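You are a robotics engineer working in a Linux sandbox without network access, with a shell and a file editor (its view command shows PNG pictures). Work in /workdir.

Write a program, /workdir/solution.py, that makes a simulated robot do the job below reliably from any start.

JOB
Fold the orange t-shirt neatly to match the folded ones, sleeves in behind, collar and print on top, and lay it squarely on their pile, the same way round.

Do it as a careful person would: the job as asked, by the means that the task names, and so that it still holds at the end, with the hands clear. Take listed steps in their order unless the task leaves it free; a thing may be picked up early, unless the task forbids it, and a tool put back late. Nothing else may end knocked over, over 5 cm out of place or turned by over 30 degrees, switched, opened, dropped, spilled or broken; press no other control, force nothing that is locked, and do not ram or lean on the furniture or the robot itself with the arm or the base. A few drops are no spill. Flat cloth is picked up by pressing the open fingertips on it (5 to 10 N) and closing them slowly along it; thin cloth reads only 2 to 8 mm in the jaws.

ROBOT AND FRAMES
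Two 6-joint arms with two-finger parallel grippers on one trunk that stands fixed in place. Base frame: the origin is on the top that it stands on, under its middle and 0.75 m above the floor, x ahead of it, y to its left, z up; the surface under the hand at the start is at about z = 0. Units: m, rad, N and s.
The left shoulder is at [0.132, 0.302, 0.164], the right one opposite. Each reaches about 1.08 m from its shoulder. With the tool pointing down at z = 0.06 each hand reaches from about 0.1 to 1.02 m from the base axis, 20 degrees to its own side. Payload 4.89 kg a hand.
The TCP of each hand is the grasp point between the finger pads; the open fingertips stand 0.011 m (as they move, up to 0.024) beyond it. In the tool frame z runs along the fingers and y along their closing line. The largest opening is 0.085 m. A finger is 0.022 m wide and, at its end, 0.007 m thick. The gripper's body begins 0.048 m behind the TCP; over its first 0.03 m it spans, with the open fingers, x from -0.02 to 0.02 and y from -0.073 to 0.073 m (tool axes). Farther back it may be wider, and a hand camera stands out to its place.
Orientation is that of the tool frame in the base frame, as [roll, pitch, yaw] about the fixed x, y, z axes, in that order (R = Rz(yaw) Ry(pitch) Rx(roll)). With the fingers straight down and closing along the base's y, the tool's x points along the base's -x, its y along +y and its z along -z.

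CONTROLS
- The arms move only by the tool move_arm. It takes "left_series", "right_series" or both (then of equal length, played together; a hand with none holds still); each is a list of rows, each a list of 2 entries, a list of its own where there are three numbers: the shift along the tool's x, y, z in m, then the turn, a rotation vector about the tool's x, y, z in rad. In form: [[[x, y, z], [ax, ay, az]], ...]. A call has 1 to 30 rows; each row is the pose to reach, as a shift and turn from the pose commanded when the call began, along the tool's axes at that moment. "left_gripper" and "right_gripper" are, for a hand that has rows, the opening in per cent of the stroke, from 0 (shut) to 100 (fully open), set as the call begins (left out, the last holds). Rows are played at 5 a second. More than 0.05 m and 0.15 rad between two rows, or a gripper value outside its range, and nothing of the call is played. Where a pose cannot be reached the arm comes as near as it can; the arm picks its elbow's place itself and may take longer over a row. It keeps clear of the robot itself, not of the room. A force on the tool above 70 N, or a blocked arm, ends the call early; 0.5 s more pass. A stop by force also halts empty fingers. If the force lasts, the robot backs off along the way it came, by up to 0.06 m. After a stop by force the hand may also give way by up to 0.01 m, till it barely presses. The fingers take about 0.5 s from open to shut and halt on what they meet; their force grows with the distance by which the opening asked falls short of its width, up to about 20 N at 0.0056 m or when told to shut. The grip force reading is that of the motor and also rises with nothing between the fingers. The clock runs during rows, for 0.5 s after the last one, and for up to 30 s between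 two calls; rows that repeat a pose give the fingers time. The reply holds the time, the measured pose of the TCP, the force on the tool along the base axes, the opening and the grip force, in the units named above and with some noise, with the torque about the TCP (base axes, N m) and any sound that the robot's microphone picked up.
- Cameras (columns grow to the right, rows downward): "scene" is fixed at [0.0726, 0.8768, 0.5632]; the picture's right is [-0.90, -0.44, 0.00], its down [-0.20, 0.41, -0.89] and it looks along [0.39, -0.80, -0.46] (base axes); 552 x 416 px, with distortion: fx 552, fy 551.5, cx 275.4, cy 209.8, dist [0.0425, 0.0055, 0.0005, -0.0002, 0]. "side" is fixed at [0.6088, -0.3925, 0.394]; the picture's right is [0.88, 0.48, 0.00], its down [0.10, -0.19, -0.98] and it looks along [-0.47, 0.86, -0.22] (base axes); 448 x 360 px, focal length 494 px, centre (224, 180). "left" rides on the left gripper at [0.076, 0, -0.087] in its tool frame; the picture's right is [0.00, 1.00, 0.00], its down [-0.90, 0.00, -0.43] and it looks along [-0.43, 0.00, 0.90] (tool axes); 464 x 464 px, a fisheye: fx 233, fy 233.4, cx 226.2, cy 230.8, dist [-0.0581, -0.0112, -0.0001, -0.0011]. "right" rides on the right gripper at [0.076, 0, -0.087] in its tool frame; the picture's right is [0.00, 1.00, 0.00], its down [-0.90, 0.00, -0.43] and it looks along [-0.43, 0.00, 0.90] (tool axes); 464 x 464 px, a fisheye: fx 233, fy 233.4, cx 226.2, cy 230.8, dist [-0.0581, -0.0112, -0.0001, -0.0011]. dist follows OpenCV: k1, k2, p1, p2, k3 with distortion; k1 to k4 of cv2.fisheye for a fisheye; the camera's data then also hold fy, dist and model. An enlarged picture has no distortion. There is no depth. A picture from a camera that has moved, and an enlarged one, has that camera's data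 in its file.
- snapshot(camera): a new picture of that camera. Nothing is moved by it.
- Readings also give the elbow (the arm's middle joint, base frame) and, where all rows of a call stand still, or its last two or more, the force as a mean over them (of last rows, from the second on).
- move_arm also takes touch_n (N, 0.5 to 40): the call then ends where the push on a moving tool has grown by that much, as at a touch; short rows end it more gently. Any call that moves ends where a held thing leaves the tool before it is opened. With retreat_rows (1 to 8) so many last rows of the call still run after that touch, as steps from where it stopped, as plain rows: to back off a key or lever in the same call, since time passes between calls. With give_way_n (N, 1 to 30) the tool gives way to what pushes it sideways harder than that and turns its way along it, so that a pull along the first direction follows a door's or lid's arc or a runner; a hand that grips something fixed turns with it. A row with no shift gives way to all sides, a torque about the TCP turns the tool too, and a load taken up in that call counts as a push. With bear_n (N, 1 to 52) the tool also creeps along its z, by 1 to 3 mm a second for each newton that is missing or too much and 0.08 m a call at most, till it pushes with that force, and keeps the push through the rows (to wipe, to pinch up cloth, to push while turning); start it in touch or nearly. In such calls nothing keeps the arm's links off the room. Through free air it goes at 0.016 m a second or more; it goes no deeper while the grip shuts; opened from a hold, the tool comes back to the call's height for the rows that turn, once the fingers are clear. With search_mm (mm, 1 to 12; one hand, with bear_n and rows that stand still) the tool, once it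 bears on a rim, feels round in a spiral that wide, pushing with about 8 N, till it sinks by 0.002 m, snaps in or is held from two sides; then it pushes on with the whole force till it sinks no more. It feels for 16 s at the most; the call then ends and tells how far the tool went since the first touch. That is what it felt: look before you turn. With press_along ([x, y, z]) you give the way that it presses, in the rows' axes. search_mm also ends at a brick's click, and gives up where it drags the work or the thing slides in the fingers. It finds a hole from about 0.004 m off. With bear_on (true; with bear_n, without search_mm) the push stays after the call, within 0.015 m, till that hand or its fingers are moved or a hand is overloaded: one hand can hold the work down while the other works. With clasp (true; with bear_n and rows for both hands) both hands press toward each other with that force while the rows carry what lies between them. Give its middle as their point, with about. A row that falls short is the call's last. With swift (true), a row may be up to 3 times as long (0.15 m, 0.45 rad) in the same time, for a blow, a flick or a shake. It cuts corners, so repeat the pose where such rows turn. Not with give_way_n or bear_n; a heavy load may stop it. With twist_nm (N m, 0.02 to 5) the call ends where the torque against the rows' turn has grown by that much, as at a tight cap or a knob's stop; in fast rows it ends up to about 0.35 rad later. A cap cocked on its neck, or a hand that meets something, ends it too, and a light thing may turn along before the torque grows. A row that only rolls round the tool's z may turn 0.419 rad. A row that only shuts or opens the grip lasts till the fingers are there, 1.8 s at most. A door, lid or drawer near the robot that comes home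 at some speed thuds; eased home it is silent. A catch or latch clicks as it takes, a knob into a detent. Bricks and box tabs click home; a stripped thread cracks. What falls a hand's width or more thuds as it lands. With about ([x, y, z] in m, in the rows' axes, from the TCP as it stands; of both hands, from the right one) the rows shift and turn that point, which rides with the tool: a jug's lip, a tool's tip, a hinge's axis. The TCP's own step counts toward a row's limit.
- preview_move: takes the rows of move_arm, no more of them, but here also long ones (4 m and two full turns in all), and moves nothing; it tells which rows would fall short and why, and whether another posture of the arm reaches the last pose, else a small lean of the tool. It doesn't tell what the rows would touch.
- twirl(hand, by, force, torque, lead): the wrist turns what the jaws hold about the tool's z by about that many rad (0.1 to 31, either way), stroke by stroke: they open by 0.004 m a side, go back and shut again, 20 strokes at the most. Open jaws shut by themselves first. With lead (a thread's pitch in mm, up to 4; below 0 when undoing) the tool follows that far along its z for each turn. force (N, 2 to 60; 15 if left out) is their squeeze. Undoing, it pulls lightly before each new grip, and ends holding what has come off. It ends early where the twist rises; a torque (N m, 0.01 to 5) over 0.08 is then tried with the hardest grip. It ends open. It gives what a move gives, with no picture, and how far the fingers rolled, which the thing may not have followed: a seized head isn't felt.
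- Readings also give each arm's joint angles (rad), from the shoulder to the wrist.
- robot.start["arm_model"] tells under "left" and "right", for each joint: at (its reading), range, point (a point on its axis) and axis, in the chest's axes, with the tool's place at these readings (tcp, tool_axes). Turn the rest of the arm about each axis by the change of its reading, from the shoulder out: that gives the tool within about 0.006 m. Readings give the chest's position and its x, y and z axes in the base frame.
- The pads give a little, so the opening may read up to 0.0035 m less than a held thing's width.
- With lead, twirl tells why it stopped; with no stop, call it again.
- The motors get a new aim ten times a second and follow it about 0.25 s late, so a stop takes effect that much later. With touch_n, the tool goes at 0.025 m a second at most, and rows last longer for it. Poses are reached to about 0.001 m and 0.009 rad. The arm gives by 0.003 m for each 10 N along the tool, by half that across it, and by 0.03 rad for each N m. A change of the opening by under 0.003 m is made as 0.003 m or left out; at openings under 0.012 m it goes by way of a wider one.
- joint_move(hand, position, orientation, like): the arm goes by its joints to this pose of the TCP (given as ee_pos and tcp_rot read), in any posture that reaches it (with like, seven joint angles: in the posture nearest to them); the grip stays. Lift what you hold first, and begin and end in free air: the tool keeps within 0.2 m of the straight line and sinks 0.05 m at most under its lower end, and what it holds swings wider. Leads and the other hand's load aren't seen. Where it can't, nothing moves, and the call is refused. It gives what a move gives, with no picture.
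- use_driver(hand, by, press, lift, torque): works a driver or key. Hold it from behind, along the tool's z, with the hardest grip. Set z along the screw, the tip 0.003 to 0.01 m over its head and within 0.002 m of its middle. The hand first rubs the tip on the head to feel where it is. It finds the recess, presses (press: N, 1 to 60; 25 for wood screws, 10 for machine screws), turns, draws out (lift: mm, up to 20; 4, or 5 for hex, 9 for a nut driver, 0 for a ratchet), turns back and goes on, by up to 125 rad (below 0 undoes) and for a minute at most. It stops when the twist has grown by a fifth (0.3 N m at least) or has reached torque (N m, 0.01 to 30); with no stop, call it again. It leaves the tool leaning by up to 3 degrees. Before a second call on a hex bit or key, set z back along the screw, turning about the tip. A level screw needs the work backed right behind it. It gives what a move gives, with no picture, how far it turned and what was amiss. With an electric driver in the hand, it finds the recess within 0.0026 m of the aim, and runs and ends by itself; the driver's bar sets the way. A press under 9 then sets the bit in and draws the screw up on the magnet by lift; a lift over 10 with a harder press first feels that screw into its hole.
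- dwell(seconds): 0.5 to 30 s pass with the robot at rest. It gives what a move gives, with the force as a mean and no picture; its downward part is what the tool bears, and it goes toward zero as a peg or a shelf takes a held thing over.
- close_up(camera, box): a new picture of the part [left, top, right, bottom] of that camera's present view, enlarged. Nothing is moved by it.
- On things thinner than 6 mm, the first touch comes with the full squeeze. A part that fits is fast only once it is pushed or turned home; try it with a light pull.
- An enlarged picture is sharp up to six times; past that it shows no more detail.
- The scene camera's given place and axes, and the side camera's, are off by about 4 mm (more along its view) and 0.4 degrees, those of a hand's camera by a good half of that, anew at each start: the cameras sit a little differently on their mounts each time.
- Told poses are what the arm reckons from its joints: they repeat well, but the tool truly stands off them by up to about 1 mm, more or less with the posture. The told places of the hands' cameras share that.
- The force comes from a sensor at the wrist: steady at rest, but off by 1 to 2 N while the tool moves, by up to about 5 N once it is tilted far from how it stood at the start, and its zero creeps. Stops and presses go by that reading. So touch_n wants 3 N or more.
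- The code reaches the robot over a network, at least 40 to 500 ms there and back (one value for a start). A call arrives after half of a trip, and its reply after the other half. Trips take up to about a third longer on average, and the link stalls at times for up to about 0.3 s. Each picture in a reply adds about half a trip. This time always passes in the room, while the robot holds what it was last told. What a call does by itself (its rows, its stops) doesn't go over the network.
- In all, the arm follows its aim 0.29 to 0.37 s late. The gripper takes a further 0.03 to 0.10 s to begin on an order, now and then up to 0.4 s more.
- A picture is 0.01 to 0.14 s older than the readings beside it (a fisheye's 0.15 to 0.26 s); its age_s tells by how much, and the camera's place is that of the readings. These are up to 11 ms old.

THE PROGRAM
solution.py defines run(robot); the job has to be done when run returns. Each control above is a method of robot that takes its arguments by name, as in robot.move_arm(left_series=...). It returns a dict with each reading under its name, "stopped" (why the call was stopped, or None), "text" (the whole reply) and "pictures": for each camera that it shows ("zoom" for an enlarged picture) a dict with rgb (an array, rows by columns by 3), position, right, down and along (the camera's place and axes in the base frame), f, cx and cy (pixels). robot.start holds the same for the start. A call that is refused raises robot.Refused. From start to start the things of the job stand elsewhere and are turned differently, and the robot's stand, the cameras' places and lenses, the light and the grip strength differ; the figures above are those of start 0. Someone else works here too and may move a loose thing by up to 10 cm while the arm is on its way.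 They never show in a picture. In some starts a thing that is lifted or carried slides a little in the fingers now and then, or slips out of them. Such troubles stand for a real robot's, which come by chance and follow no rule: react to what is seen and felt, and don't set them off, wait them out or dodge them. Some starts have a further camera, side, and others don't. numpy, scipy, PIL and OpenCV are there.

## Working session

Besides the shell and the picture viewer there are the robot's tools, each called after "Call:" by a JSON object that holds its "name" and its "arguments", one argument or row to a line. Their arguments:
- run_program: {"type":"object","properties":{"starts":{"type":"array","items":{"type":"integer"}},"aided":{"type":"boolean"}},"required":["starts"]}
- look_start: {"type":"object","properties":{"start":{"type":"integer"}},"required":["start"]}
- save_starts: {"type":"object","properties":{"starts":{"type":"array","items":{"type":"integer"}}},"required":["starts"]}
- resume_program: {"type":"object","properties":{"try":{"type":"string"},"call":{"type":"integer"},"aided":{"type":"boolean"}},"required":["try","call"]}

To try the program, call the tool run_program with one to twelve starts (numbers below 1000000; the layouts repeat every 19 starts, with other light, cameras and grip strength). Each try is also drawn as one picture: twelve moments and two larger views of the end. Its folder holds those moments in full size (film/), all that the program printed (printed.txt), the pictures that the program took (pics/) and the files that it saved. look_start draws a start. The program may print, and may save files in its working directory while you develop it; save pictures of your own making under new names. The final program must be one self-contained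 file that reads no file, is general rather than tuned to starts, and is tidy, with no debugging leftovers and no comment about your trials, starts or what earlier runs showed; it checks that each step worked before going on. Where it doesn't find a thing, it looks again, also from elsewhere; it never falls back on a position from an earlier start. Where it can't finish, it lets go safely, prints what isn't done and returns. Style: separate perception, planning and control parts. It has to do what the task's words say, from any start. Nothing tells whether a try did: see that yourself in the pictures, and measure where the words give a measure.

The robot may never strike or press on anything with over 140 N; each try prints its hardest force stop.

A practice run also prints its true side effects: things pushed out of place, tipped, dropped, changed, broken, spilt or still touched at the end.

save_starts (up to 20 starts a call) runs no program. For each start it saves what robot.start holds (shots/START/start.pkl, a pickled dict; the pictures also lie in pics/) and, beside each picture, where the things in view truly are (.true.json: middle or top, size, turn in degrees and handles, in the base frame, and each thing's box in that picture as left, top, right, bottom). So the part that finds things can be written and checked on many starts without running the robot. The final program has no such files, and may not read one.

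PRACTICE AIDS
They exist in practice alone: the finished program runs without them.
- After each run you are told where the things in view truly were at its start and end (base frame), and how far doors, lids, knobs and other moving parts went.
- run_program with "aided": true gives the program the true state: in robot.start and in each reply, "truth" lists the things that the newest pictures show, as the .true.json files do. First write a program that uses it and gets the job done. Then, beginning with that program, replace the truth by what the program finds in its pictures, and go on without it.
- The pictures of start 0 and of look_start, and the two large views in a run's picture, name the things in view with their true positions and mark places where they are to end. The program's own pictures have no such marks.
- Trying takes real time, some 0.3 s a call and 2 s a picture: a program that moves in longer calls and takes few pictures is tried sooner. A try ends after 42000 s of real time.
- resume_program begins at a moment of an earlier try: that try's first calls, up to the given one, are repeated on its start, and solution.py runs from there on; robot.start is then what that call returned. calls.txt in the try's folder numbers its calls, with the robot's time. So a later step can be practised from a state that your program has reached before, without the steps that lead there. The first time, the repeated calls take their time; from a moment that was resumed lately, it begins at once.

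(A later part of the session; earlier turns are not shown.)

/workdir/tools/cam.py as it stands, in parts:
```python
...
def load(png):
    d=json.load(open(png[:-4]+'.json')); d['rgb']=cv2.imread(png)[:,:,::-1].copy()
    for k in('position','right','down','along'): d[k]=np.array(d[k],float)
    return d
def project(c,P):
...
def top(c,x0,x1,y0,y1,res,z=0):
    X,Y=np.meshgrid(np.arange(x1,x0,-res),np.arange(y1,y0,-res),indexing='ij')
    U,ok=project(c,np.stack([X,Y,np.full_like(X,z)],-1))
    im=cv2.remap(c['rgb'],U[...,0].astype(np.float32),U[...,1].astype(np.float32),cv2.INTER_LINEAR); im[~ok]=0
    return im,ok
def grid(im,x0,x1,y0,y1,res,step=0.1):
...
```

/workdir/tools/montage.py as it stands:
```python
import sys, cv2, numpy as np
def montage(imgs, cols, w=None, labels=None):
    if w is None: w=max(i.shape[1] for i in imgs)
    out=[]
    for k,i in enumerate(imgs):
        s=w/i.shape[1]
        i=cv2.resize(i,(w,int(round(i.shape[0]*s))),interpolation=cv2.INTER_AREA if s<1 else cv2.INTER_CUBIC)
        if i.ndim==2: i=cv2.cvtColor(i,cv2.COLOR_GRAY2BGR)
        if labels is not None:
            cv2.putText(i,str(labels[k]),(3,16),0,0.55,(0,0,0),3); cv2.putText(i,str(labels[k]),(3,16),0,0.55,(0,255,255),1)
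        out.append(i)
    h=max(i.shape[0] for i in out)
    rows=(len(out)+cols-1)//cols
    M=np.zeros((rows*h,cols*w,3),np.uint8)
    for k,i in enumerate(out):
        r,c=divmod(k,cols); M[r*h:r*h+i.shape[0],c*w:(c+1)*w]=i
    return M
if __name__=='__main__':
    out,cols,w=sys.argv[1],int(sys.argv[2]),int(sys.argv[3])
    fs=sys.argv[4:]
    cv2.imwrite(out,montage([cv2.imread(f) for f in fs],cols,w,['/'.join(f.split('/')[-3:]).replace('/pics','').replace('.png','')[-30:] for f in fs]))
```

View /workdir/runs/003_start4/film.png

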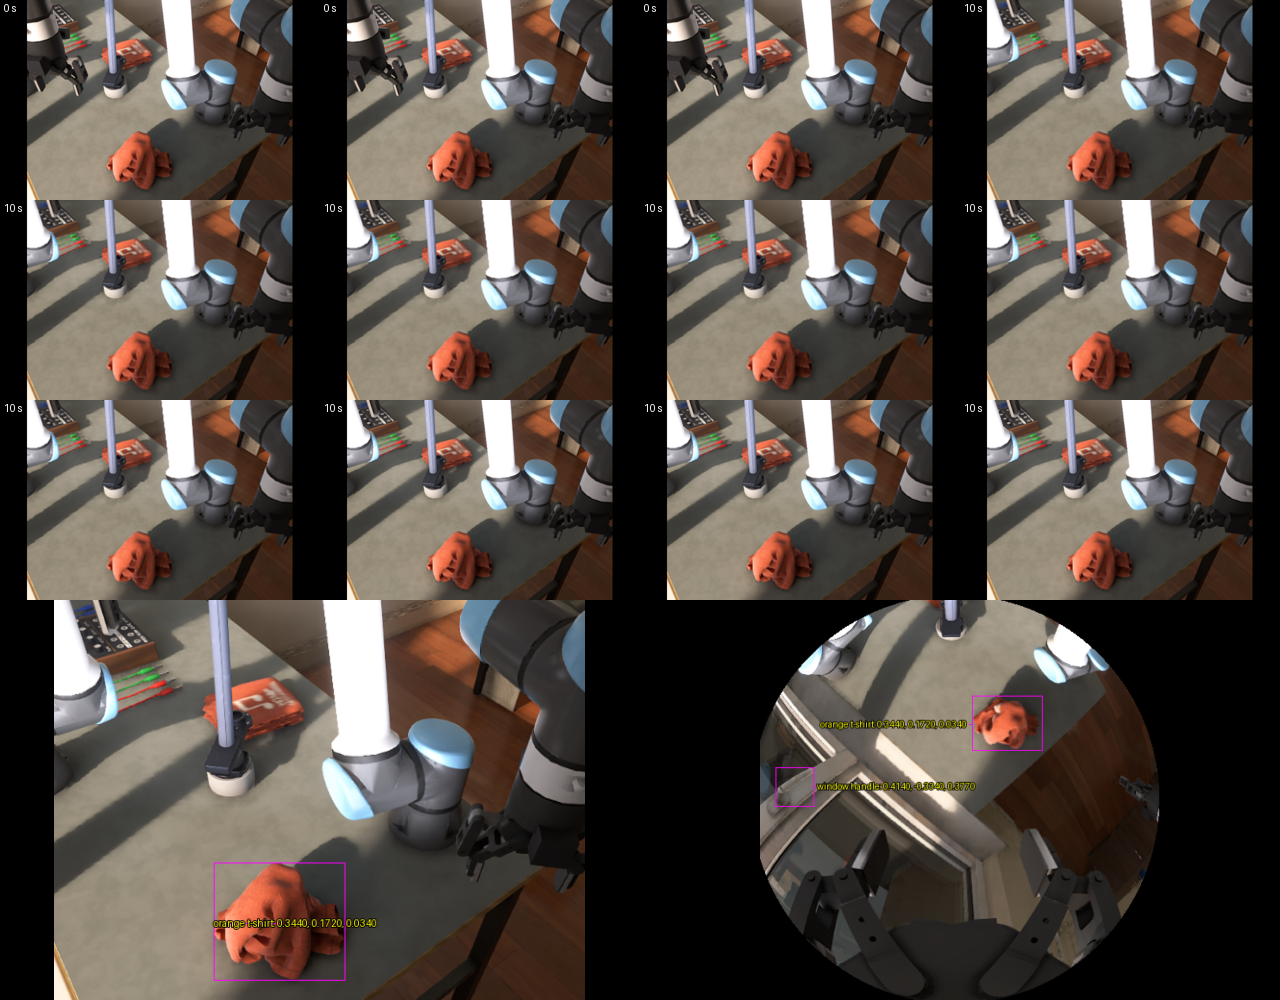

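View /workdir/viz/a.png

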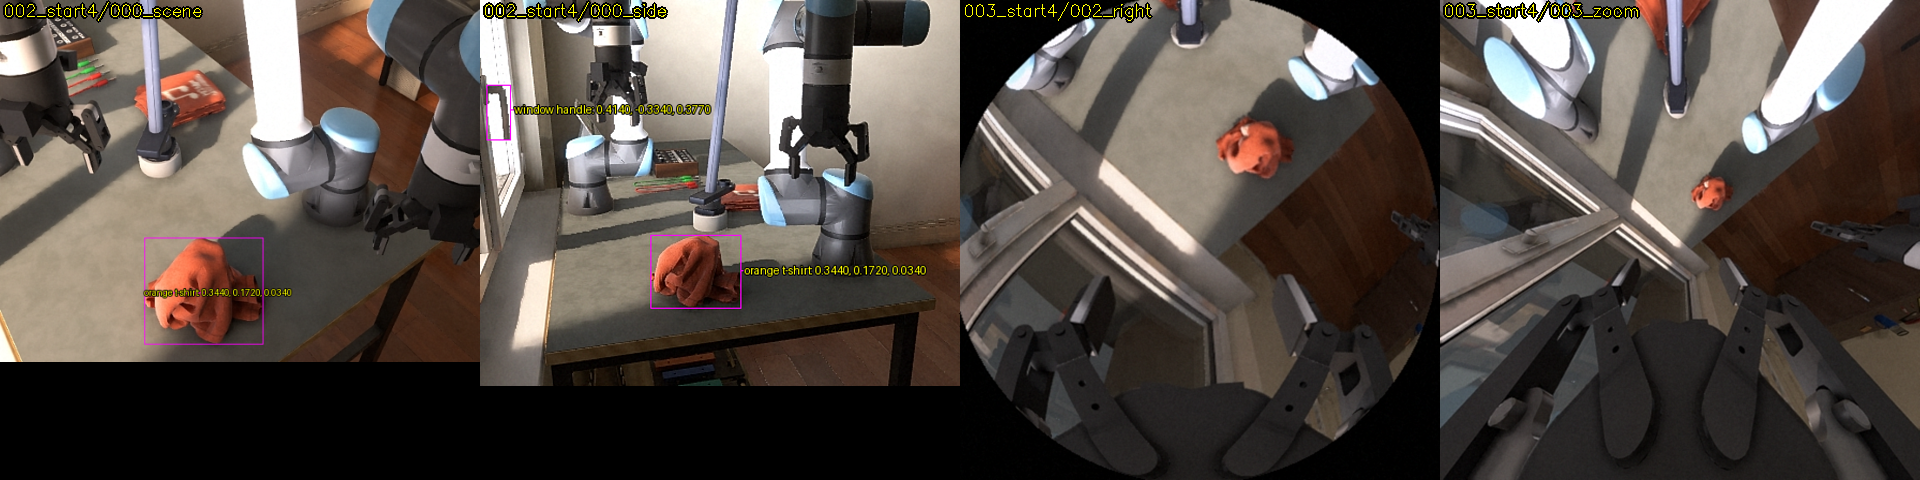

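```bash
cd /workdir; mkdir -p dev; cat > dev/lib.py <<'EOF'
import numpy as np, cv2, time, sys, os, json
from scipy.spatial.transform import Rotation as Rot, Slerp
sys.path.insert(0,'/workdir/tools')
from cam import *
from montage import montage
DOWN=np.diag([-1.,1,-1])
def Rz(a): return Rot.from_euler('z',a,degrees=True).as_matrix()
def Ry(a): return Rot.from_euler('y',a,degrees=True).as_matrix()
def Rx(a): return Rot.from_euler('x',a,degrees=True).as_matrix()
def down(yaw=0,pitch=0,roll=0):
    "yaw: heading of the camera's forward tilt; pitch>0 tips the fingers toward that heading"
    return Rz(yaw)@Ry(-pitch)@Rx(roll)@DOWN
def ang(A,B): return np.linalg.norm(Rot.from_matrix(A.T@B).as_rotvec())
class Bot:
    def __init__(s,robot):
        s.r=robot; s.last=robot.start; s.p={}; s.R={}; s.n=0; s.sync(); s.truth=robot.start.get('truth')
    def meas(s,h): return np.array(s.last[h+'_ee_pos']),Rot.from_euler('xyz',s.last[h+'_tcp_rot']).as_matrix()
    def sync(s,hs=('left','right')):
        for h in hs: s.p[h],s.R[h]=s.meas(h)
    def call(s,name,**k):
        t=time.time(); r=getattr(s.r,name)(**k); s.n+=1
        if 'left_ee_pos' in r: s.last=r
        if r.get('truth') is not None: s.truth=r['truth']
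        s.dt=time.time()-t
        return r
    def shirt(s):
        for t in s.truth or []:
            if t['name']=='orange t-shirt': return t
    def rows(s,h,poses):
        return [[(s.R[h].T@(p-s.p[h])).tolist(),Rot.from_matrix(s.R[h].T@R).as_rotvec().tolist()] for p,R in poses]
    def play(s,paths,grip=None,verbose=True,**k):
        n=len(next(iter(paths.values())))
        for i in range(0,n,30):
            a=dict(k)
            for h,P in paths.items():
                a[h+'_series']=s.rows(h,P[i:i+30])
                if grip and h in grip and i==0: a[h+'_gripper']=grip[h]
            r=s.call('move_arm',**a)
            for h,P in paths.items():
                s.p[h],s.R[h]=P[i:i+30][-1]
                p,R=s.meas(h)
                if r['stopped'] or 'bear_n' in k or np.linalg.norm(p-s.p[h])>0.008 or ang(R,s.R[h])>0.05: s.sync([h])
            if verbose:
                extra=[l for l in r['text'].split('\n') if not any(l.startswith(x) for x in('t:','left_','right_','chest')) and 'joints allow' not in l]
                print('#%d t=%.1f (%.0fs)'%(s.n,r['t'],s.dt),*['%s %s o=%.4f F=%s'%(h[0],r[h+'_ee_pos'],r[h+'_opening'],r[h+'_force']) for h in paths],r['stopped'] or '',*extra)
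            if r['stopped']: break
        return r
    def path(s,left=None,right=None,v=0.2,w=0.7,hold=0):
        "waypoint lists (p,R) or p"
        W={h:x for h,x in(('left',left),('right',right)) if x is not None}
        cur={h:(s.p[h],s.R[h]) for h in W}; out={h:[] for h in W}
        for j in range(len(next(iter(W.values())))):
            nxt={}
            for h in W:
                x=W[h][j]
                nxt[h]=(np.array(x[0],float),x[1]) if len(x)==2 else (np.array(x,float),cur[h][1])
            n=max(1,*[int(np.ceil(max(np.linalg.norm(nxt[h][0]-cur[h][0])/(v*0.2),ang(cur[h][1],nxt[h][1])/(w*0.2)))) for h in W])
            for h in W:
                rv=Rot.from_matrix(cur[h][1].T@nxt[h][1]).as_rotvec()
                for i in range(1,n+1): out[h].append((cur[h][0]+(nxt[h][0]-cur[h][0])*i/n,cur[h][1]@Rot.from_rotvec(rv*i/n).as_matrix()))
            cur=nxt
        for h in W: out[h]+=[out[h][-1]]*hold
        return out
    def go(s,left=None,right=None,v=0.2,w=0.7,hold=0,grip=None,**k):
        return s.play(s.path(left,right,v,w,hold),grip,**k)
    def grip(s,n=3,**g):
        k={x:g.pop(x) for x in list(g) if x not in('left','right')}
        return s.play({h:[(s.p[h],s.R[h])]*n for h in g},g,**k)
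    def snap(s,c):
        return s.call('snapshot',camera=c)['pictures'][c]
    def zoom(s,c,box):
        return s.call('close_up',camera=c,box=[int(x) for x in box])['pictures']['zoom']
    def show(s,*cs,name='a',w=560,cols=None):
        ps=[s.snap(c) if isinstance(c,str) else c for c in cs]
        ims=[(p['rgb'] if isinstance(p,dict) else p)[:,:,::-1].copy() for p in ps]
        cv2.imwrite('/workdir/viz/%s.png'%name,montage(ims,cols or min(3,len(ims)),w))
        return ps
EOF
cat > dev/server.py <<'EOF'
import os, select, sys, io, traceback, contextlib
def serve(robot, idle=900):
    ns={'robot':robot}
    exec('import sys; sys.path.insert(0,"/workdir/dev")\nfrom lib import *\nb=Bot(robot)',ns)
    base='/workdir/dev/io'
    os.makedirs(base,exist_ok=True)
    fifo=base+'/in'
    if not os.path.exists(fifo): os.mkfifo(fifo)
    fd=os.open(fifo,os.O_RDWR)
    open(base+'/ready','w').write(os.getcwd())
    while True:
        if not select.select([fd],[],[],idle)[0]: break
        name=os.read(fd,4096).decode().strip()
        src=open(name).read()
        if src.strip()=='quit':
            open(name+'.done','w'); break
        with open(name+'.out','w',buffering=1) as f, contextlib.redirect_stdout(f):
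            try: exec(src,ns)
            except BaseException: traceback.print_exc(file=f)
        open(name+'.done','w')
    os.remove(base+'/ready')
EOF
cat > tools/do <<'EOF'
#!/bin/bash
# send stdin to the running development program
f=/workdir/dev/io/c$(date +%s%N).py
cat > $f
while [ ! -e /workdir/dev/io/ready ]; do sleep 0.5; done
echo $f > /workdir/dev/io/in
while [ ! -e $f.done ]; do sleep 0.3; done
cat $f.out 2>/dev/null
EOF
chmod +x tools/do; mkdir -p dev/io
cat > solution.py <<'EOF'
import sys
sys.path.insert(0,'/workdir/dev')
def run(robot):
    import server
    server.serve(robot, 700)
EOF
(tools/do > /tmp/first.out 2>&1 <<'EOF' &
print('hello', b.shirt())
EOF
)
```

```text
(no output)
```

Call:
{"name": "run_program", "arguments": {
  "starts": [0],
  "aided": true
}}

```text
start 0: the program ran to its end; ended at 0 s after 0 calls; force stops 0; side effects: none; picture: runs/004_start0/film.png
truly, at the start (base frame, m): orange t-shirt middle [0.285, 0.34, 0.034], its own corners (two of the hem, then the upper outer ends) [[0.365, 0.335, 0.001], [0.293, 0.332, 0.001], [0.243, 0.441, 0.001], [0.331, 0.273, 0.001]], the middle of its top edge [0.206, 0.361, 0.01], 18% lying open; window handle middle [0.779, 0.006, 0.377], turned to 0.0 degrees (shut 0.0, open 90.0)
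truly, at the end (base frame, m): orange t-shirt middle [0.285, 0.34, 0.034], its own corners (two of the hem, then the upper outer ends) [[0.365, 0.335, 0.001], [0.293, 0.332, 0.001], [0.243, 0.441, 0.001], [0.331, 0.273, 0.001]], the middle of its top edge [0.206, 0.361, 0.01], 18% lying open; window handle middle [0.779, 0.006, 0.377], turned to 0.0 degrees (shut 0.0, open 90.0)
truly, parts that move: window handle turns from 0 (shut) to 90 (open) degrees: 0 at the start, 0 to 0 on the way, 0 at the end
```

```bash
cd /workdir; cat /tmp/first.out; ls dev/io
```

```text
hello {'name': 'orange t-shirt', 'centre': [0.285, 0.34, 0.034], 'corners': [[0.237, 0.27, 0.008], [0.349, 0.259, 0.011], [0.326, 0.431, 0.007], [0.214, 0.434, 0.003]], 'top_z': 0.113, 'own_corners': [[0.365, 0.335, 0.001], [0.293, 0.332, 0.001], [0.243, 0.441, 0.001], [0.331, 0.273, 0.001]], 'lies_open': 0.18, 'neck': [0.206, 0.361, 0.01]}
c1798438272245553463.py
c1798438272245553463.py.done
c1798438272245553463.py.out
in
```

```bash
cd /workdir; rm -rf dev/io dev/server.py tools/do; cat > solution.py <<'EOF'
import sys
sys.path.insert(0,'/workdir/dev')
from lib import *
def run(robot):
    t0=time.time(); print(time.ctime())
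    b=Bot(robot)
    b.go(left=[((0.35,0.45,0.5),down(0))],right=[((0.30,0.0,0.55),down(0))])
    b.go(left=[((0.45,0.3,0.4),down(45,-80))],right=[((0.28,-0.1,0.55),down(0,-35))])
    b.snap('left'); b.snap('right'); b.snap('scene')
    b.go(left=[((0.35,0.45,0.5),down(0))],right=[((0.1,-0.12,0.6),down(0,-35))])
    b.snap('right')
    b.zoom('right',[130,60,330,260])
    for t in b.truth: print(t)
    print(time.ctime())
EOF
```

```text
(no output)
```

Call:
{"name": "run_program", "arguments": {
  "starts": [0,4,17],
  "aided": true
}}

```text
start 0: the program ran to its end; ended at 11 s after 8 calls; force stops 0; side effects: none; picture: runs/005_start0/film.png
truly, at the start (base frame, m): orange t-shirt middle [0.285, 0.34, 0.034], its own corners (two of the hem, then the upper outer ends) [[0.365, 0.335, 0.001], [0.293, 0.332, 0.001], [0.243, 0.441, 0.001], [0.331, 0.273, 0.001]], the middle of its top edge [0.206, 0.361, 0.01], 18% lying open; window handle middle [0.779, 0.006, 0.377], turned to 0.0 degrees (shut 0.0, open 90.0)
truly, at the end (base frame, m): orange t-shirt middle [0.285, 0.34, 0.034], its own corners (two of the hem, then the upper outer ends) [[0.365, 0.335, 0.001], [0.293, 0.332, 0.001], [0.243, 0.441, 0.001], [0.331, 0.273, 0.001]], the middle of its top edge [0.206, 0.361, 0.01], 18% lying open
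truly, parts that move: window handle turns from 0 (shut) to 90 (open) degrees: 0 at the start, 0 to 0 on the way, 0 at the end
Mon Dec 28 06:24:30 2026
#1 t=2.2 (3s) l [0.3494, 0.4494, 0.5001] o=0.0852 F=[-0.1, 0.0, -0.4] r [0.2995, -0.0001, 0.5494] o=0.0852 F=[-0.2, 0.2, -0.1] 
#2 t=5.5 (5s) l [0.4499, 0.2993, 0.4001] o=0.0852 F=[-1.9, 1.7, -2.8] r [0.28, -0.0994, 0.5506] o=0.0852 F=[-0.1, 1.3, -1.3] 
#6 t=9.9 (5s) l [0.3494, 0.4495, 0.5002] o=0.0852 F=[0.3, 0.6, 0.2] r [0.0995, -0.12, 0.5999] o=0.0852 F=[-0.3, 1.2, -1.3] 
{'name': 'orange t-shirt', 'centre': [0.285, 0.34, 0.034], 'corners': [[0.237, 0.27, 0.008], [0.349, 0.259, 0.011], [0.326, 0.431, 0.007], [0.214, 0.434, 0.003]], 'top_z': 0.113, 'own_corners': [[0.365, 0.335, 0.001], [0.293, 0.332, 0.001], [0.243, 0.441, 0.001], [0.331, 0.273, 0.001]], 'lies_open': 0.18, 'neck': [0.206, 0.361, 0.01]}
Mon Dec 28 06:24:52 2026

start 4: the program ran to its end; ended at 11 s after 8 calls; force stops 0; side effects: none; picture: runs/005_start4/film.png
truly, at the start (base frame, m): orange t-shirt middle [0.344, 0.172, 0.034], its own corners (two of the hem, then the upper outer ends) [[0.401, 0.116, 0.001], [0.345, 0.16, 0.001], [0.379, 0.275, 0.001], [0.335, 0.091, 0.001]], the middle of its top edge [0.298, 0.24, 0.01], 18% lying open; window handle middle [0.414, -0.334, 0.377], turned to 0.0 degrees (shut 0.0, open 90.0)
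truly, at the end (base frame, m): orange t-shirt middle [0.344, 0.172, 0.034], its own corners (two of the hem, then the upper outer ends) [[0.401, 0.116, 0.001], [0.345, 0.16, 0.001], [0.379, 0.275, 0.001], [0.335, 0.091, 0.001]], the middle of its top edge [0.298, 0.24, 0.01], 18% lying open; window handle middle [0.414, -0.334, 0.377], turned to 0.0 degrees (shut 0.0, open 90.0)
truly, parts that move: window handle turns from 0 (shut) to 90 (open) degrees: 0 at the start, 0 to 0 on the way, 0 at the end
Mon Dec 28 06:24:30 2026
#1 t=1.9 (2s) l [0.35, 0.4495, 0.4997] o=0.0852 F=[0.1, 0.1, -0.5] r [0.2993, -0.0003, 0.5497] o=0.0852 F=[-0.2, -0.6, -1.0] 
#2 t=5.2 (4s) l [0.4504, 0.3004, 0.4001] o=0.0852 F=[-0.1, 1.1, -0.3] r [0.28, -0.0994, 0.5497] o=0.0852 F=[0.0, -1.0, 1.3] 
#6 t=10.2 (5s) l [0.3496, 0.4501, 0.4998] o=0.0852 F=[0.4, -0.5, -0.2] r [0.0998, -0.1204, 0.6] o=0.0852 F=[-0.3, -1.5, 1.5] 
{'name': 'orange t-shirt', 'centre': [0.344, 0.172, 0.034], 'corners': [[0.262, 0.15, 0.008], [0.339, 0.068, 0.01], [0.435, 0.213, 0.007], [0.352, 0.289, 0.003]], 'top_z': 0.113, 'own_corners': [[0.401, 0.116, 0.001], [0.345, 0.16, 0.001], [0.379, 0.275, 0.001], [0.335, 0.091, 0.001]], 'lies_open': 0.18, 'neck': [0.298, 0.24, 0.01]}
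{'name': 'window handle', 'centre': [0.414, -0.334, 0.377], 'handles': [[0.408, -0.329, 0.338]], 'moves': 'turns', 'axis': [-0.71, 0.71, 0.0], 'pivot': [0.438, -0.359, 0.418], 'now': 0.0, 'shut_open': [0.0, 90.0]}
Mon Dec 28 06:24:52 2026

start 17: the program ran to its end; ended at 11 s after 8 calls; force stops 0; side effects: none; picture: runs/005_start17/film.png
truly, at the start (base frame, m): orange t-shirt middle [0.318, 0.128, 0.034], its own corners (two of the hem, then the upper outer ends) [[0.391, 0.096, 0.001], [0.323, 0.118, 0.001], [0.313, 0.237, 0.001], [0.338, 0.049, 0.001]], the middle of its top edge [0.25, 0.175, 0.01], 18% lying open; window handle middle [0.343, -0.405, 0.377], turned to 0.0 degrees (shut 0.0, open 90.0)
truly, at the end (base frame, m): orange t-shirt middle [0.318, 0.128, 0.034], its own corners (two of the hem, then the upper outer ends) [[0.391, 0.096, 0.001], [0.323, 0.118, 0.001], [0.313, 0.237, 0.001], [0.338, 0.049, 0.001]], the middle of its top edge [0.25, 0.175, 0.01], 18% lying open; window handle middle [0.343, -0.405, 0.377], turned to 0.0 degrees (shut 0.0, open 90.0)
truly, parts that move: window handle turns from 0 (shut) to 90 (open) degrees: 0 at the start, 0 to 0 on the way, 0 at the end
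Mon Dec 28 06:24:30 2026
#1 t=2.2 (3s) l [0.3499, 0.4497, 0.4999] o=0.0853 F=[0.0, 0.0, -0.3] r [0.3, -0.0001, 0.5507] o=0.0853 F=[-0.5, -0.1, 0.5] 
#2 t=5.5 (4s) l [0.4504, 0.3, 0.3998] o=0.0853 F=[0.1, 0.1, 1.1] r [0.28, -0.0997, 0.5501] o=0.0853 F=[0.8, -0.3, -2.2] 
#6 t=10.2 (5s) l [0.3498, 0.4502, 0.4998] o=0.0853 F=[0.2, -0.4, 0.0] r [0.0998, -0.1199, 0.6008] o=0.0853 F=[1.3, -0.3, -1.7] 
{'name': 'orange t-shirt', 'centre': [0.318, 0.128, 0.034], 'corners': [[0.283, 0.24, 0.003], [0.249, 0.079, 0.008], [0.35, 0.029, 0.011], [0.388, 0.199, 0.007]], 'top_z': 0.113, 'own_corners': [[0.391, 0.096, 0.001], [0.323, 0.118, 0.001], [0.313, 0.237, 0.001], [0.338, 0.049, 0.001]], 'lies_open': 0.18, 'neck': [0.25, 0.175, 0.01]}
{'name': 'window handle', 'centre': [0.343, -0.405, 0.377], 'handles': [[0.337, -0.4, 0.338]], 'moves': 'turns', 'axis': [-0.71, 0.71, 0.0], 'pivot': [0.367, -0.429, 0.418], 'now': 0.0, 'shut_open': [0.0, 90.0]}
Mon Dec 28 06:24:52 2026
```

```bash
cd /workdir; python3 tools/montage.py viz/a.png 4 464 $(for s in 0 4 17; do ls runs/005_start$s/pics/00[3-9]_{left,right,zoom}.png 2>/dev/null; done)
```

```text
(no output)
```

View /workdir/viz/a.png

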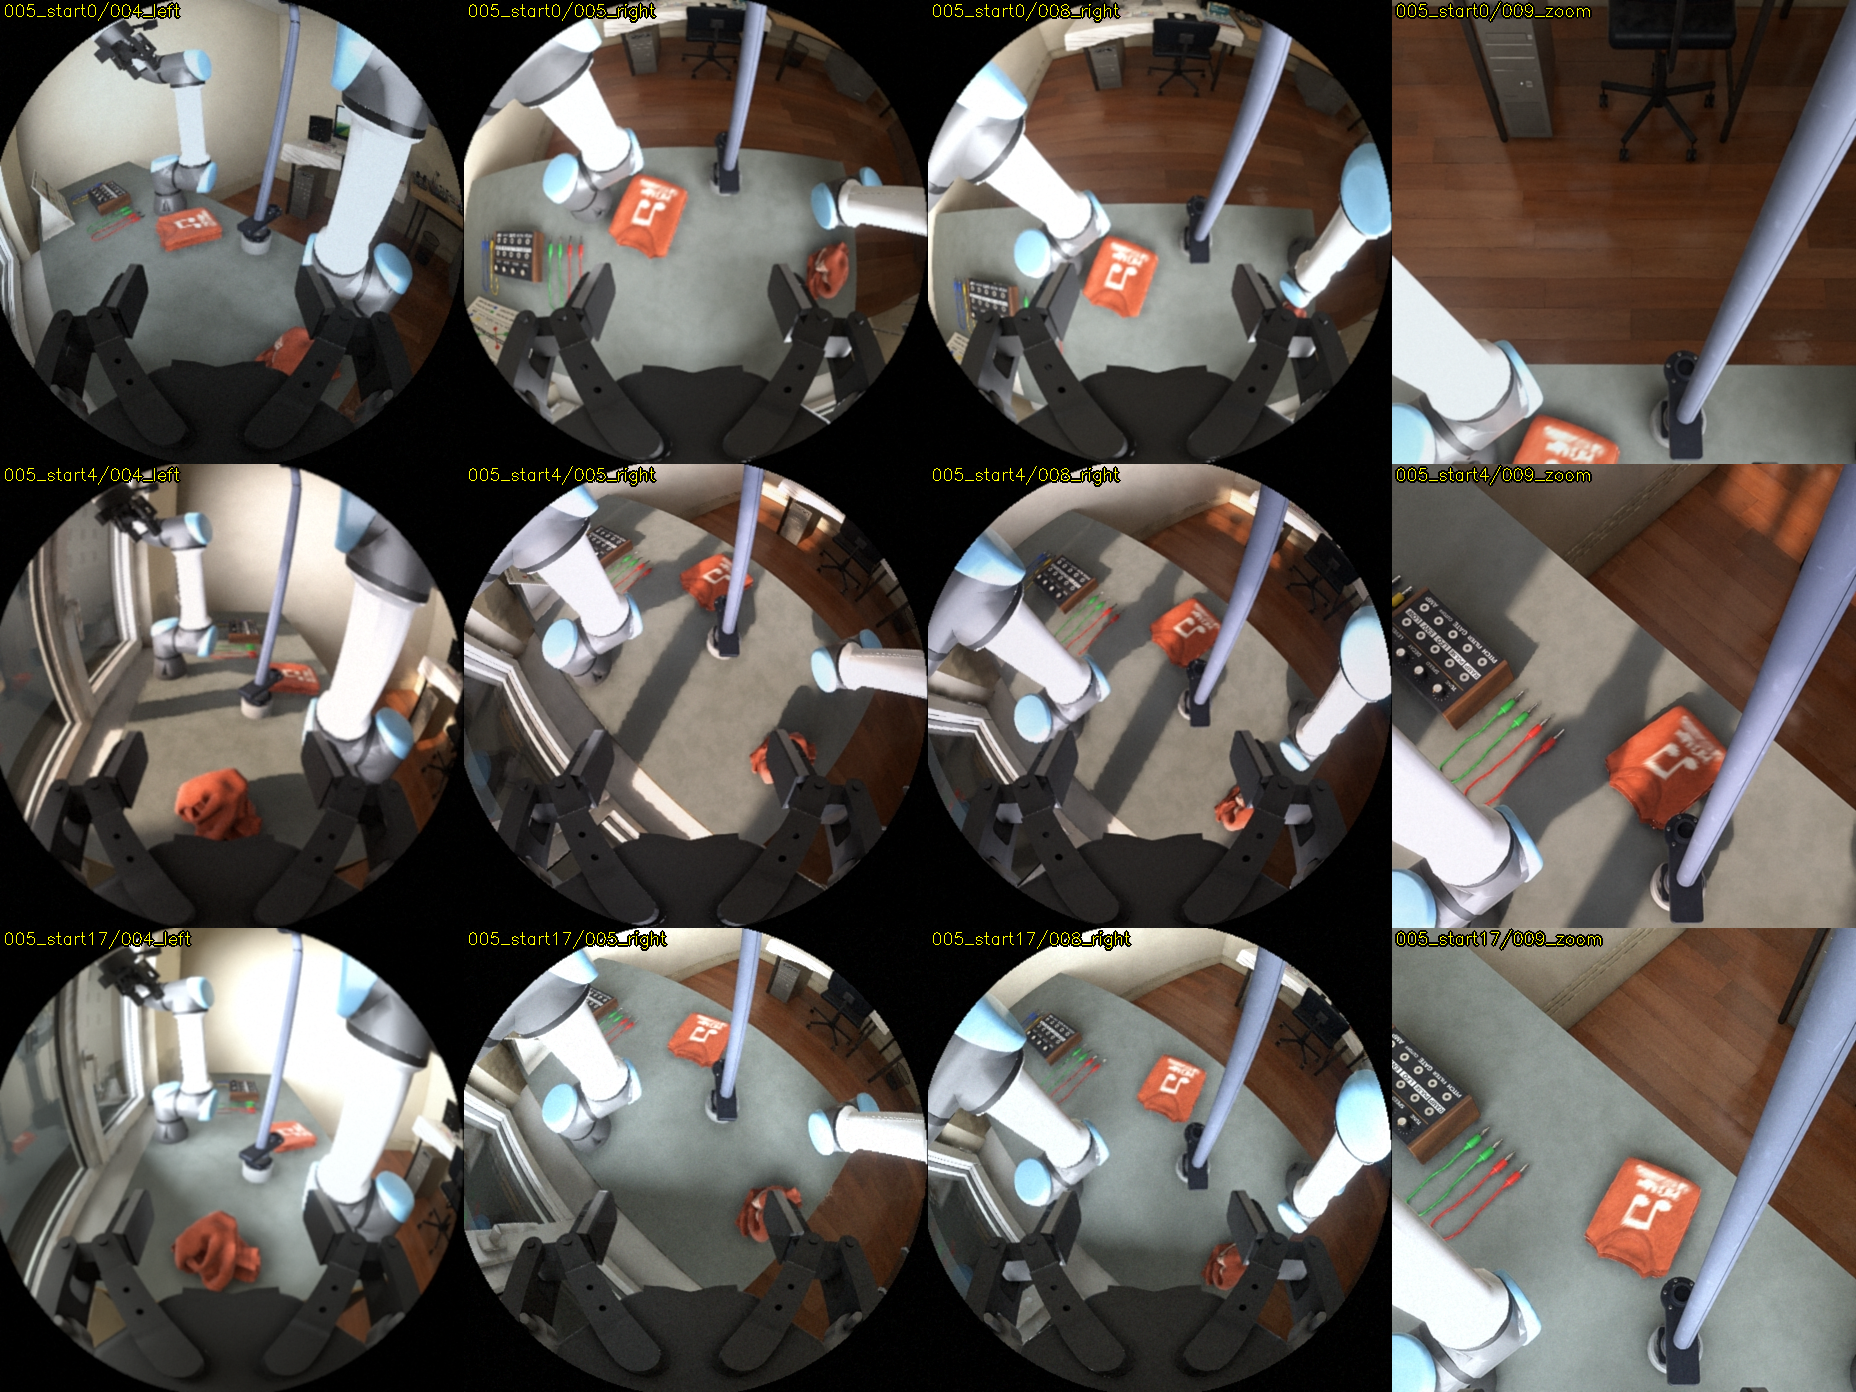

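```bash
cd /workdir; cat >> dev/lib.py <<'EOF'
def box_for(cam,P,rad):
    "square picture box around a ball"
    U,_=project(cam,np.array(P,float)); d=np.linalg.norm(np.array(P)-cam['position']); r=rad/d*cam['f']
    h,w=cam['rgb'].shape[:2]
    return [max(0,U[0]-r),max(0,U[1]-r),min(w,U[0]+r),min(h,U[1]+r)]
def handcam(b,h):
    c0=b.r.start['pictures'][h]; p0=np.array(b.r.start[h+'_ee_pos']); R0=Rot.from_euler('xyz',b.r.start[h+'_tcp_rot']).as_matrix()
    p,R=b.meas(h); c=dict(c0); M=R@R0.T
    c['position']=p+M@(c0['position']-p0)
    for k in('right','down','along'): c[k]=M@c0[k]
    return c
def tr(b):
    s=b.shirt()
    if s: print('  TRUTH c',s['centre'],'own',s['own_corners'],'neck',s['neck'],'open',s['lies_open'],'top',s['top_z'])
    return s
EOF
cat > solution.py <<'EOF'
import sys
sys.path.insert(0,'/workdir/dev')
from lib import *
def run(robot):
    t0=time.time(); print(time.ctime())
    b=Bot(robot); s=tr(b); c=np.array(s['centre'])
    b.go(left=[((0.35,0.55,0.4),down(0))],right=[((0.25,-0.15,0.3),down(0))])
    b.zoom('right',box_for(handcam(b,'right'),(0.12,-0.22,0.04),0.15))
    b.go(left=[((c[0],c[1],0.3),down(0))])
    b.zoom('left',box_for(handcam(b,'left'),c,0.13))
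    b.go(left=[((c[0],c[1],0.085),down(0))])
    b.grip(left=0,n=5)
    b.snap('left')
    b.go(left=[((c[0],c[1],0.55),down(0)),((0.4,0.2,0.55),down(0))],right=[((0.3,-0.15,0.3),down(0)),((0.4,-0.15,0.3),down(90,65))],hold=3)
    b.snap('right');b.snap('side');b.snap('left'); tr(b)
    print(time.ctime())
EOF
```

```text
(no output)
```

Call:
{"name": "run_program", "arguments": {
  "starts": [0],
  "aided": true
}}

```text
start 0: the program ran to its end; ended at 22 s after 11 calls; force stops 0; side effects: band shirt is still touched; picture: runs/006_start0/film.png
truly, at the start (base frame, m): orange t-shirt middle [0.285, 0.34, 0.034], its own corners (two of the hem, then the upper outer ends) [[0.365, 0.335, 0.001], [0.293, 0.332, 0.001], [0.243, 0.441, 0.001], [0.331, 0.273, 0.001]], the middle of its top edge [0.206, 0.361, 0.01], 18% lying open; window handle middle [0.779, 0.006, 0.377], turned to 0.0 degrees (shut 0.0, open 90.0)
truly, at the end (base frame, m): orange t-shirt middle [0.406, 0.194, 0.428], its own corners (two of the hem, then the upper outer ends) [[0.465, 0.221, 0.38], [0.427, 0.2, 0.413], [0.325, 0.215, 0.282], [0.48, 0.191, 0.311]], the middle of its top edge [0.392, 0.199, 0.319], 13% lying open; folded orange t-shirt middle [0.115, -0.224, 0.031], turned -111.0 degrees; folded orange t-shirt middle [0.121, -0.223, 0.01], turned -112.0 degrees; window handle middle [0.779, 0.006, 0.377], turned to 0.0 degrees (shut 0.0, open 90.0); red patch lead middle [0.341, -0.462, 0.003]
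truly, parts that move: window handle turns from 0 (shut) to 90 (open) degrees: 0 at the start, 0 to 0 on the way, 0 at the end
Mon Dec 28 06:25:53 2026
  TRUTH c [0.285, 0.34, 0.034] own [[0.365, 0.335, 0.001], [0.293, 0.332, 0.001], [0.243, 0.441, 0.001], [0.331, 0.273, 0.001]] neck [0.206, 0.361, 0.01] open 0.18 top 0.113
#1 t=2.0 (5s) l [0.3501, 0.5492, 0.4001] o=0.0852 F=[0.3, 0.3, -0.1] r [0.2498, -0.1494, 0.2999] o=0.0852 F=[0.3, 0.2, 0.5] 
#3 t=4.7 (5s) l [0.2845, 0.3398, 0.2996] o=0.0852 F=[0.0, 0.1, 0.2] 
#5 t=7.1 (8s) l [0.2846, 0.3393, 0.0853] o=0.0852 F=[0.3, 0.1, 0.3] 
#6 t=13.8 (84s) l [0.2847, 0.3393, 0.0852] o=0.0067 F=[0.1, 0.2, 0.2] 
#8 t=20.9 (101s) l [0.3999, 0.1995, 0.5496] o=0.0067 F=[-0.9, 0.4, 0.0] r [0.4, -0.1497, 0.3] o=0.0852 F=[-1.1, -1.5, -2.8] 
  TRUTH c [0.407, 0.194, 0.428] own [[0.465, 0.222, 0.38], [0.427, 0.201, 0.413], [0.324, 0.215, 0.282], [0.481, 0.193, 0.311]] neck [0.392, 0.2, 0.319] open 0.13 top 0.569
Mon Dec 28 06:29:43 2026
```

```bash
cd /workdir; cat > tools/last <<'EOF'
#!/bin/bash
# montage of the newest run's pictures: last [cols] [width] [first index]
d=$(ls -d /workdir/runs/*/ | tail -1)
python3 /workdir/tools/montage.py /workdir/viz/a.png ${1:-3} ${2:-560} $(ls $d/pics/*.png | grep -v '/000_' | tail -n +${3:-1})
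echo $d; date
EOF
chmod +x tools/last; tools/last 3 600
```

```text
/workdir/runs/006_start0/
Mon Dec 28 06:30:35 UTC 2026
```

View /workdir/viz/a.png

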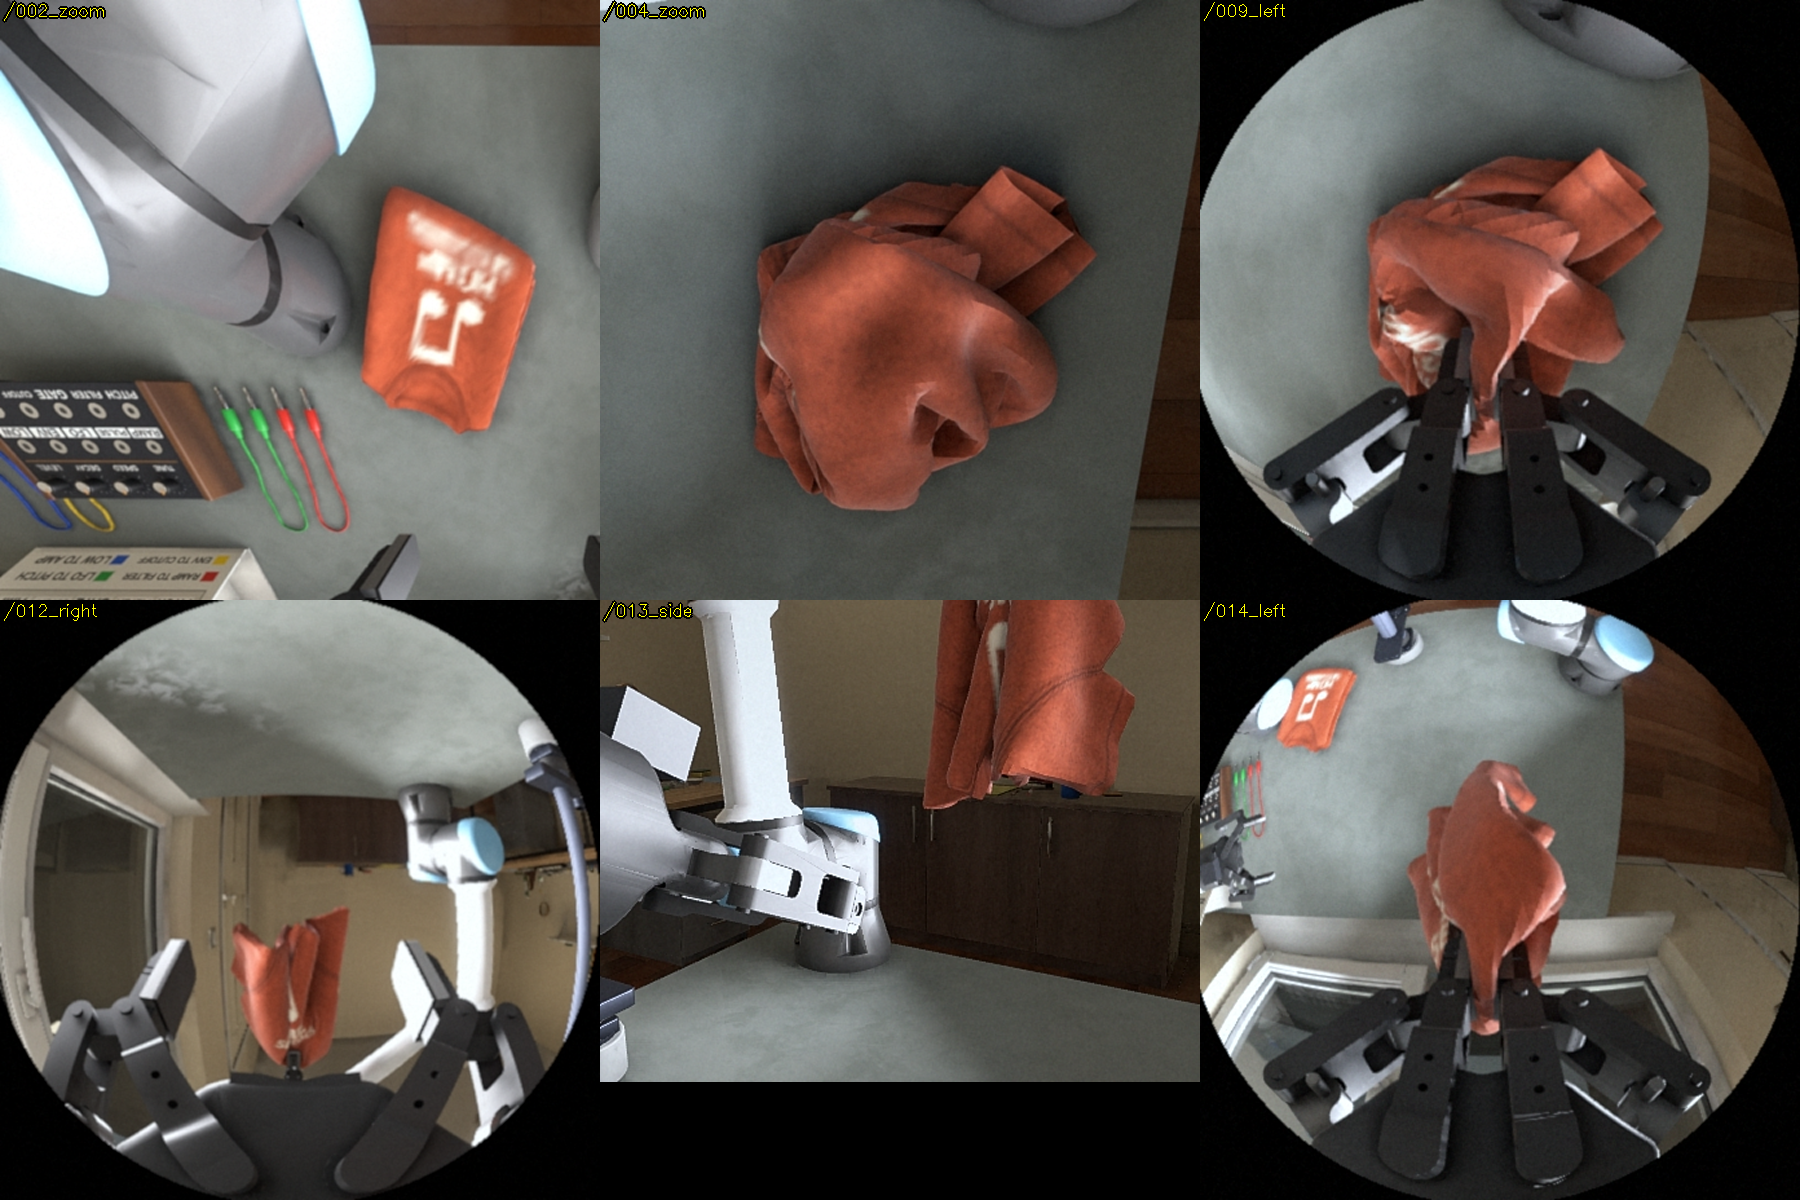

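```bash
cd /workdir; cat > /tmp/a.py <<'EOF'
import sys; sys.path.insert(0,'tools')
from cam import *; from montage import montage
c=load('runs/006_start0/pics/004_zoom.png')
B=(0.16,0.42,0.22,0.48,0.0004)
im=grid(top(c,*B,z=0.012)[0][:,:,::-1].copy(),*B,step=0.05)
for k,p in enumerate([[0.365, 0.335], [0.293, 0.332], [0.243, 0.441], [0.331, 0.273],[0.206,0.361]]):
    q=(int((B[3]-p[1])/B[4]),int((B[1]-p[0])/B[4])); cv2.circle(im,q,4,(255,0,0),-1); cv2.putText(im,str(k),q,0,0.7,(255,255,255),2)
ims=[im]
for f,b in (('shots/0/pics/000_side.png',(200,215,340,355)),('shots/2/pics/000_scene.png',(200,220,350,370)),('shots/16/pics/000_scene.png',(250,240,400,390)),('shots/1/pics/000_scene.png',(130,245,290,405)),('shots/13/pics/000_scene.png',(270,230,420,380))):
    ims.append(cv2.imread(f)[b[1]:b[3],b[0]:b[2]])
cv2.imwrite('viz/a.png',montage(ims,3,600))
EOF
python3 /tmp/a.py; cat runs/006_start0/calls.txt
```

```text
1 2.0 s move_arm
2 2.2 s close_up
3 4.7 s move_arm
4 4.9 s close_up
5 7.1 s move_arm
6 13.8 s move_arm
7 14.1 s snapshot
8 20.9 s move_arm
9 21.2 s snapshot
10 21.5 s snapshot
11 21.9 s snapshot
```

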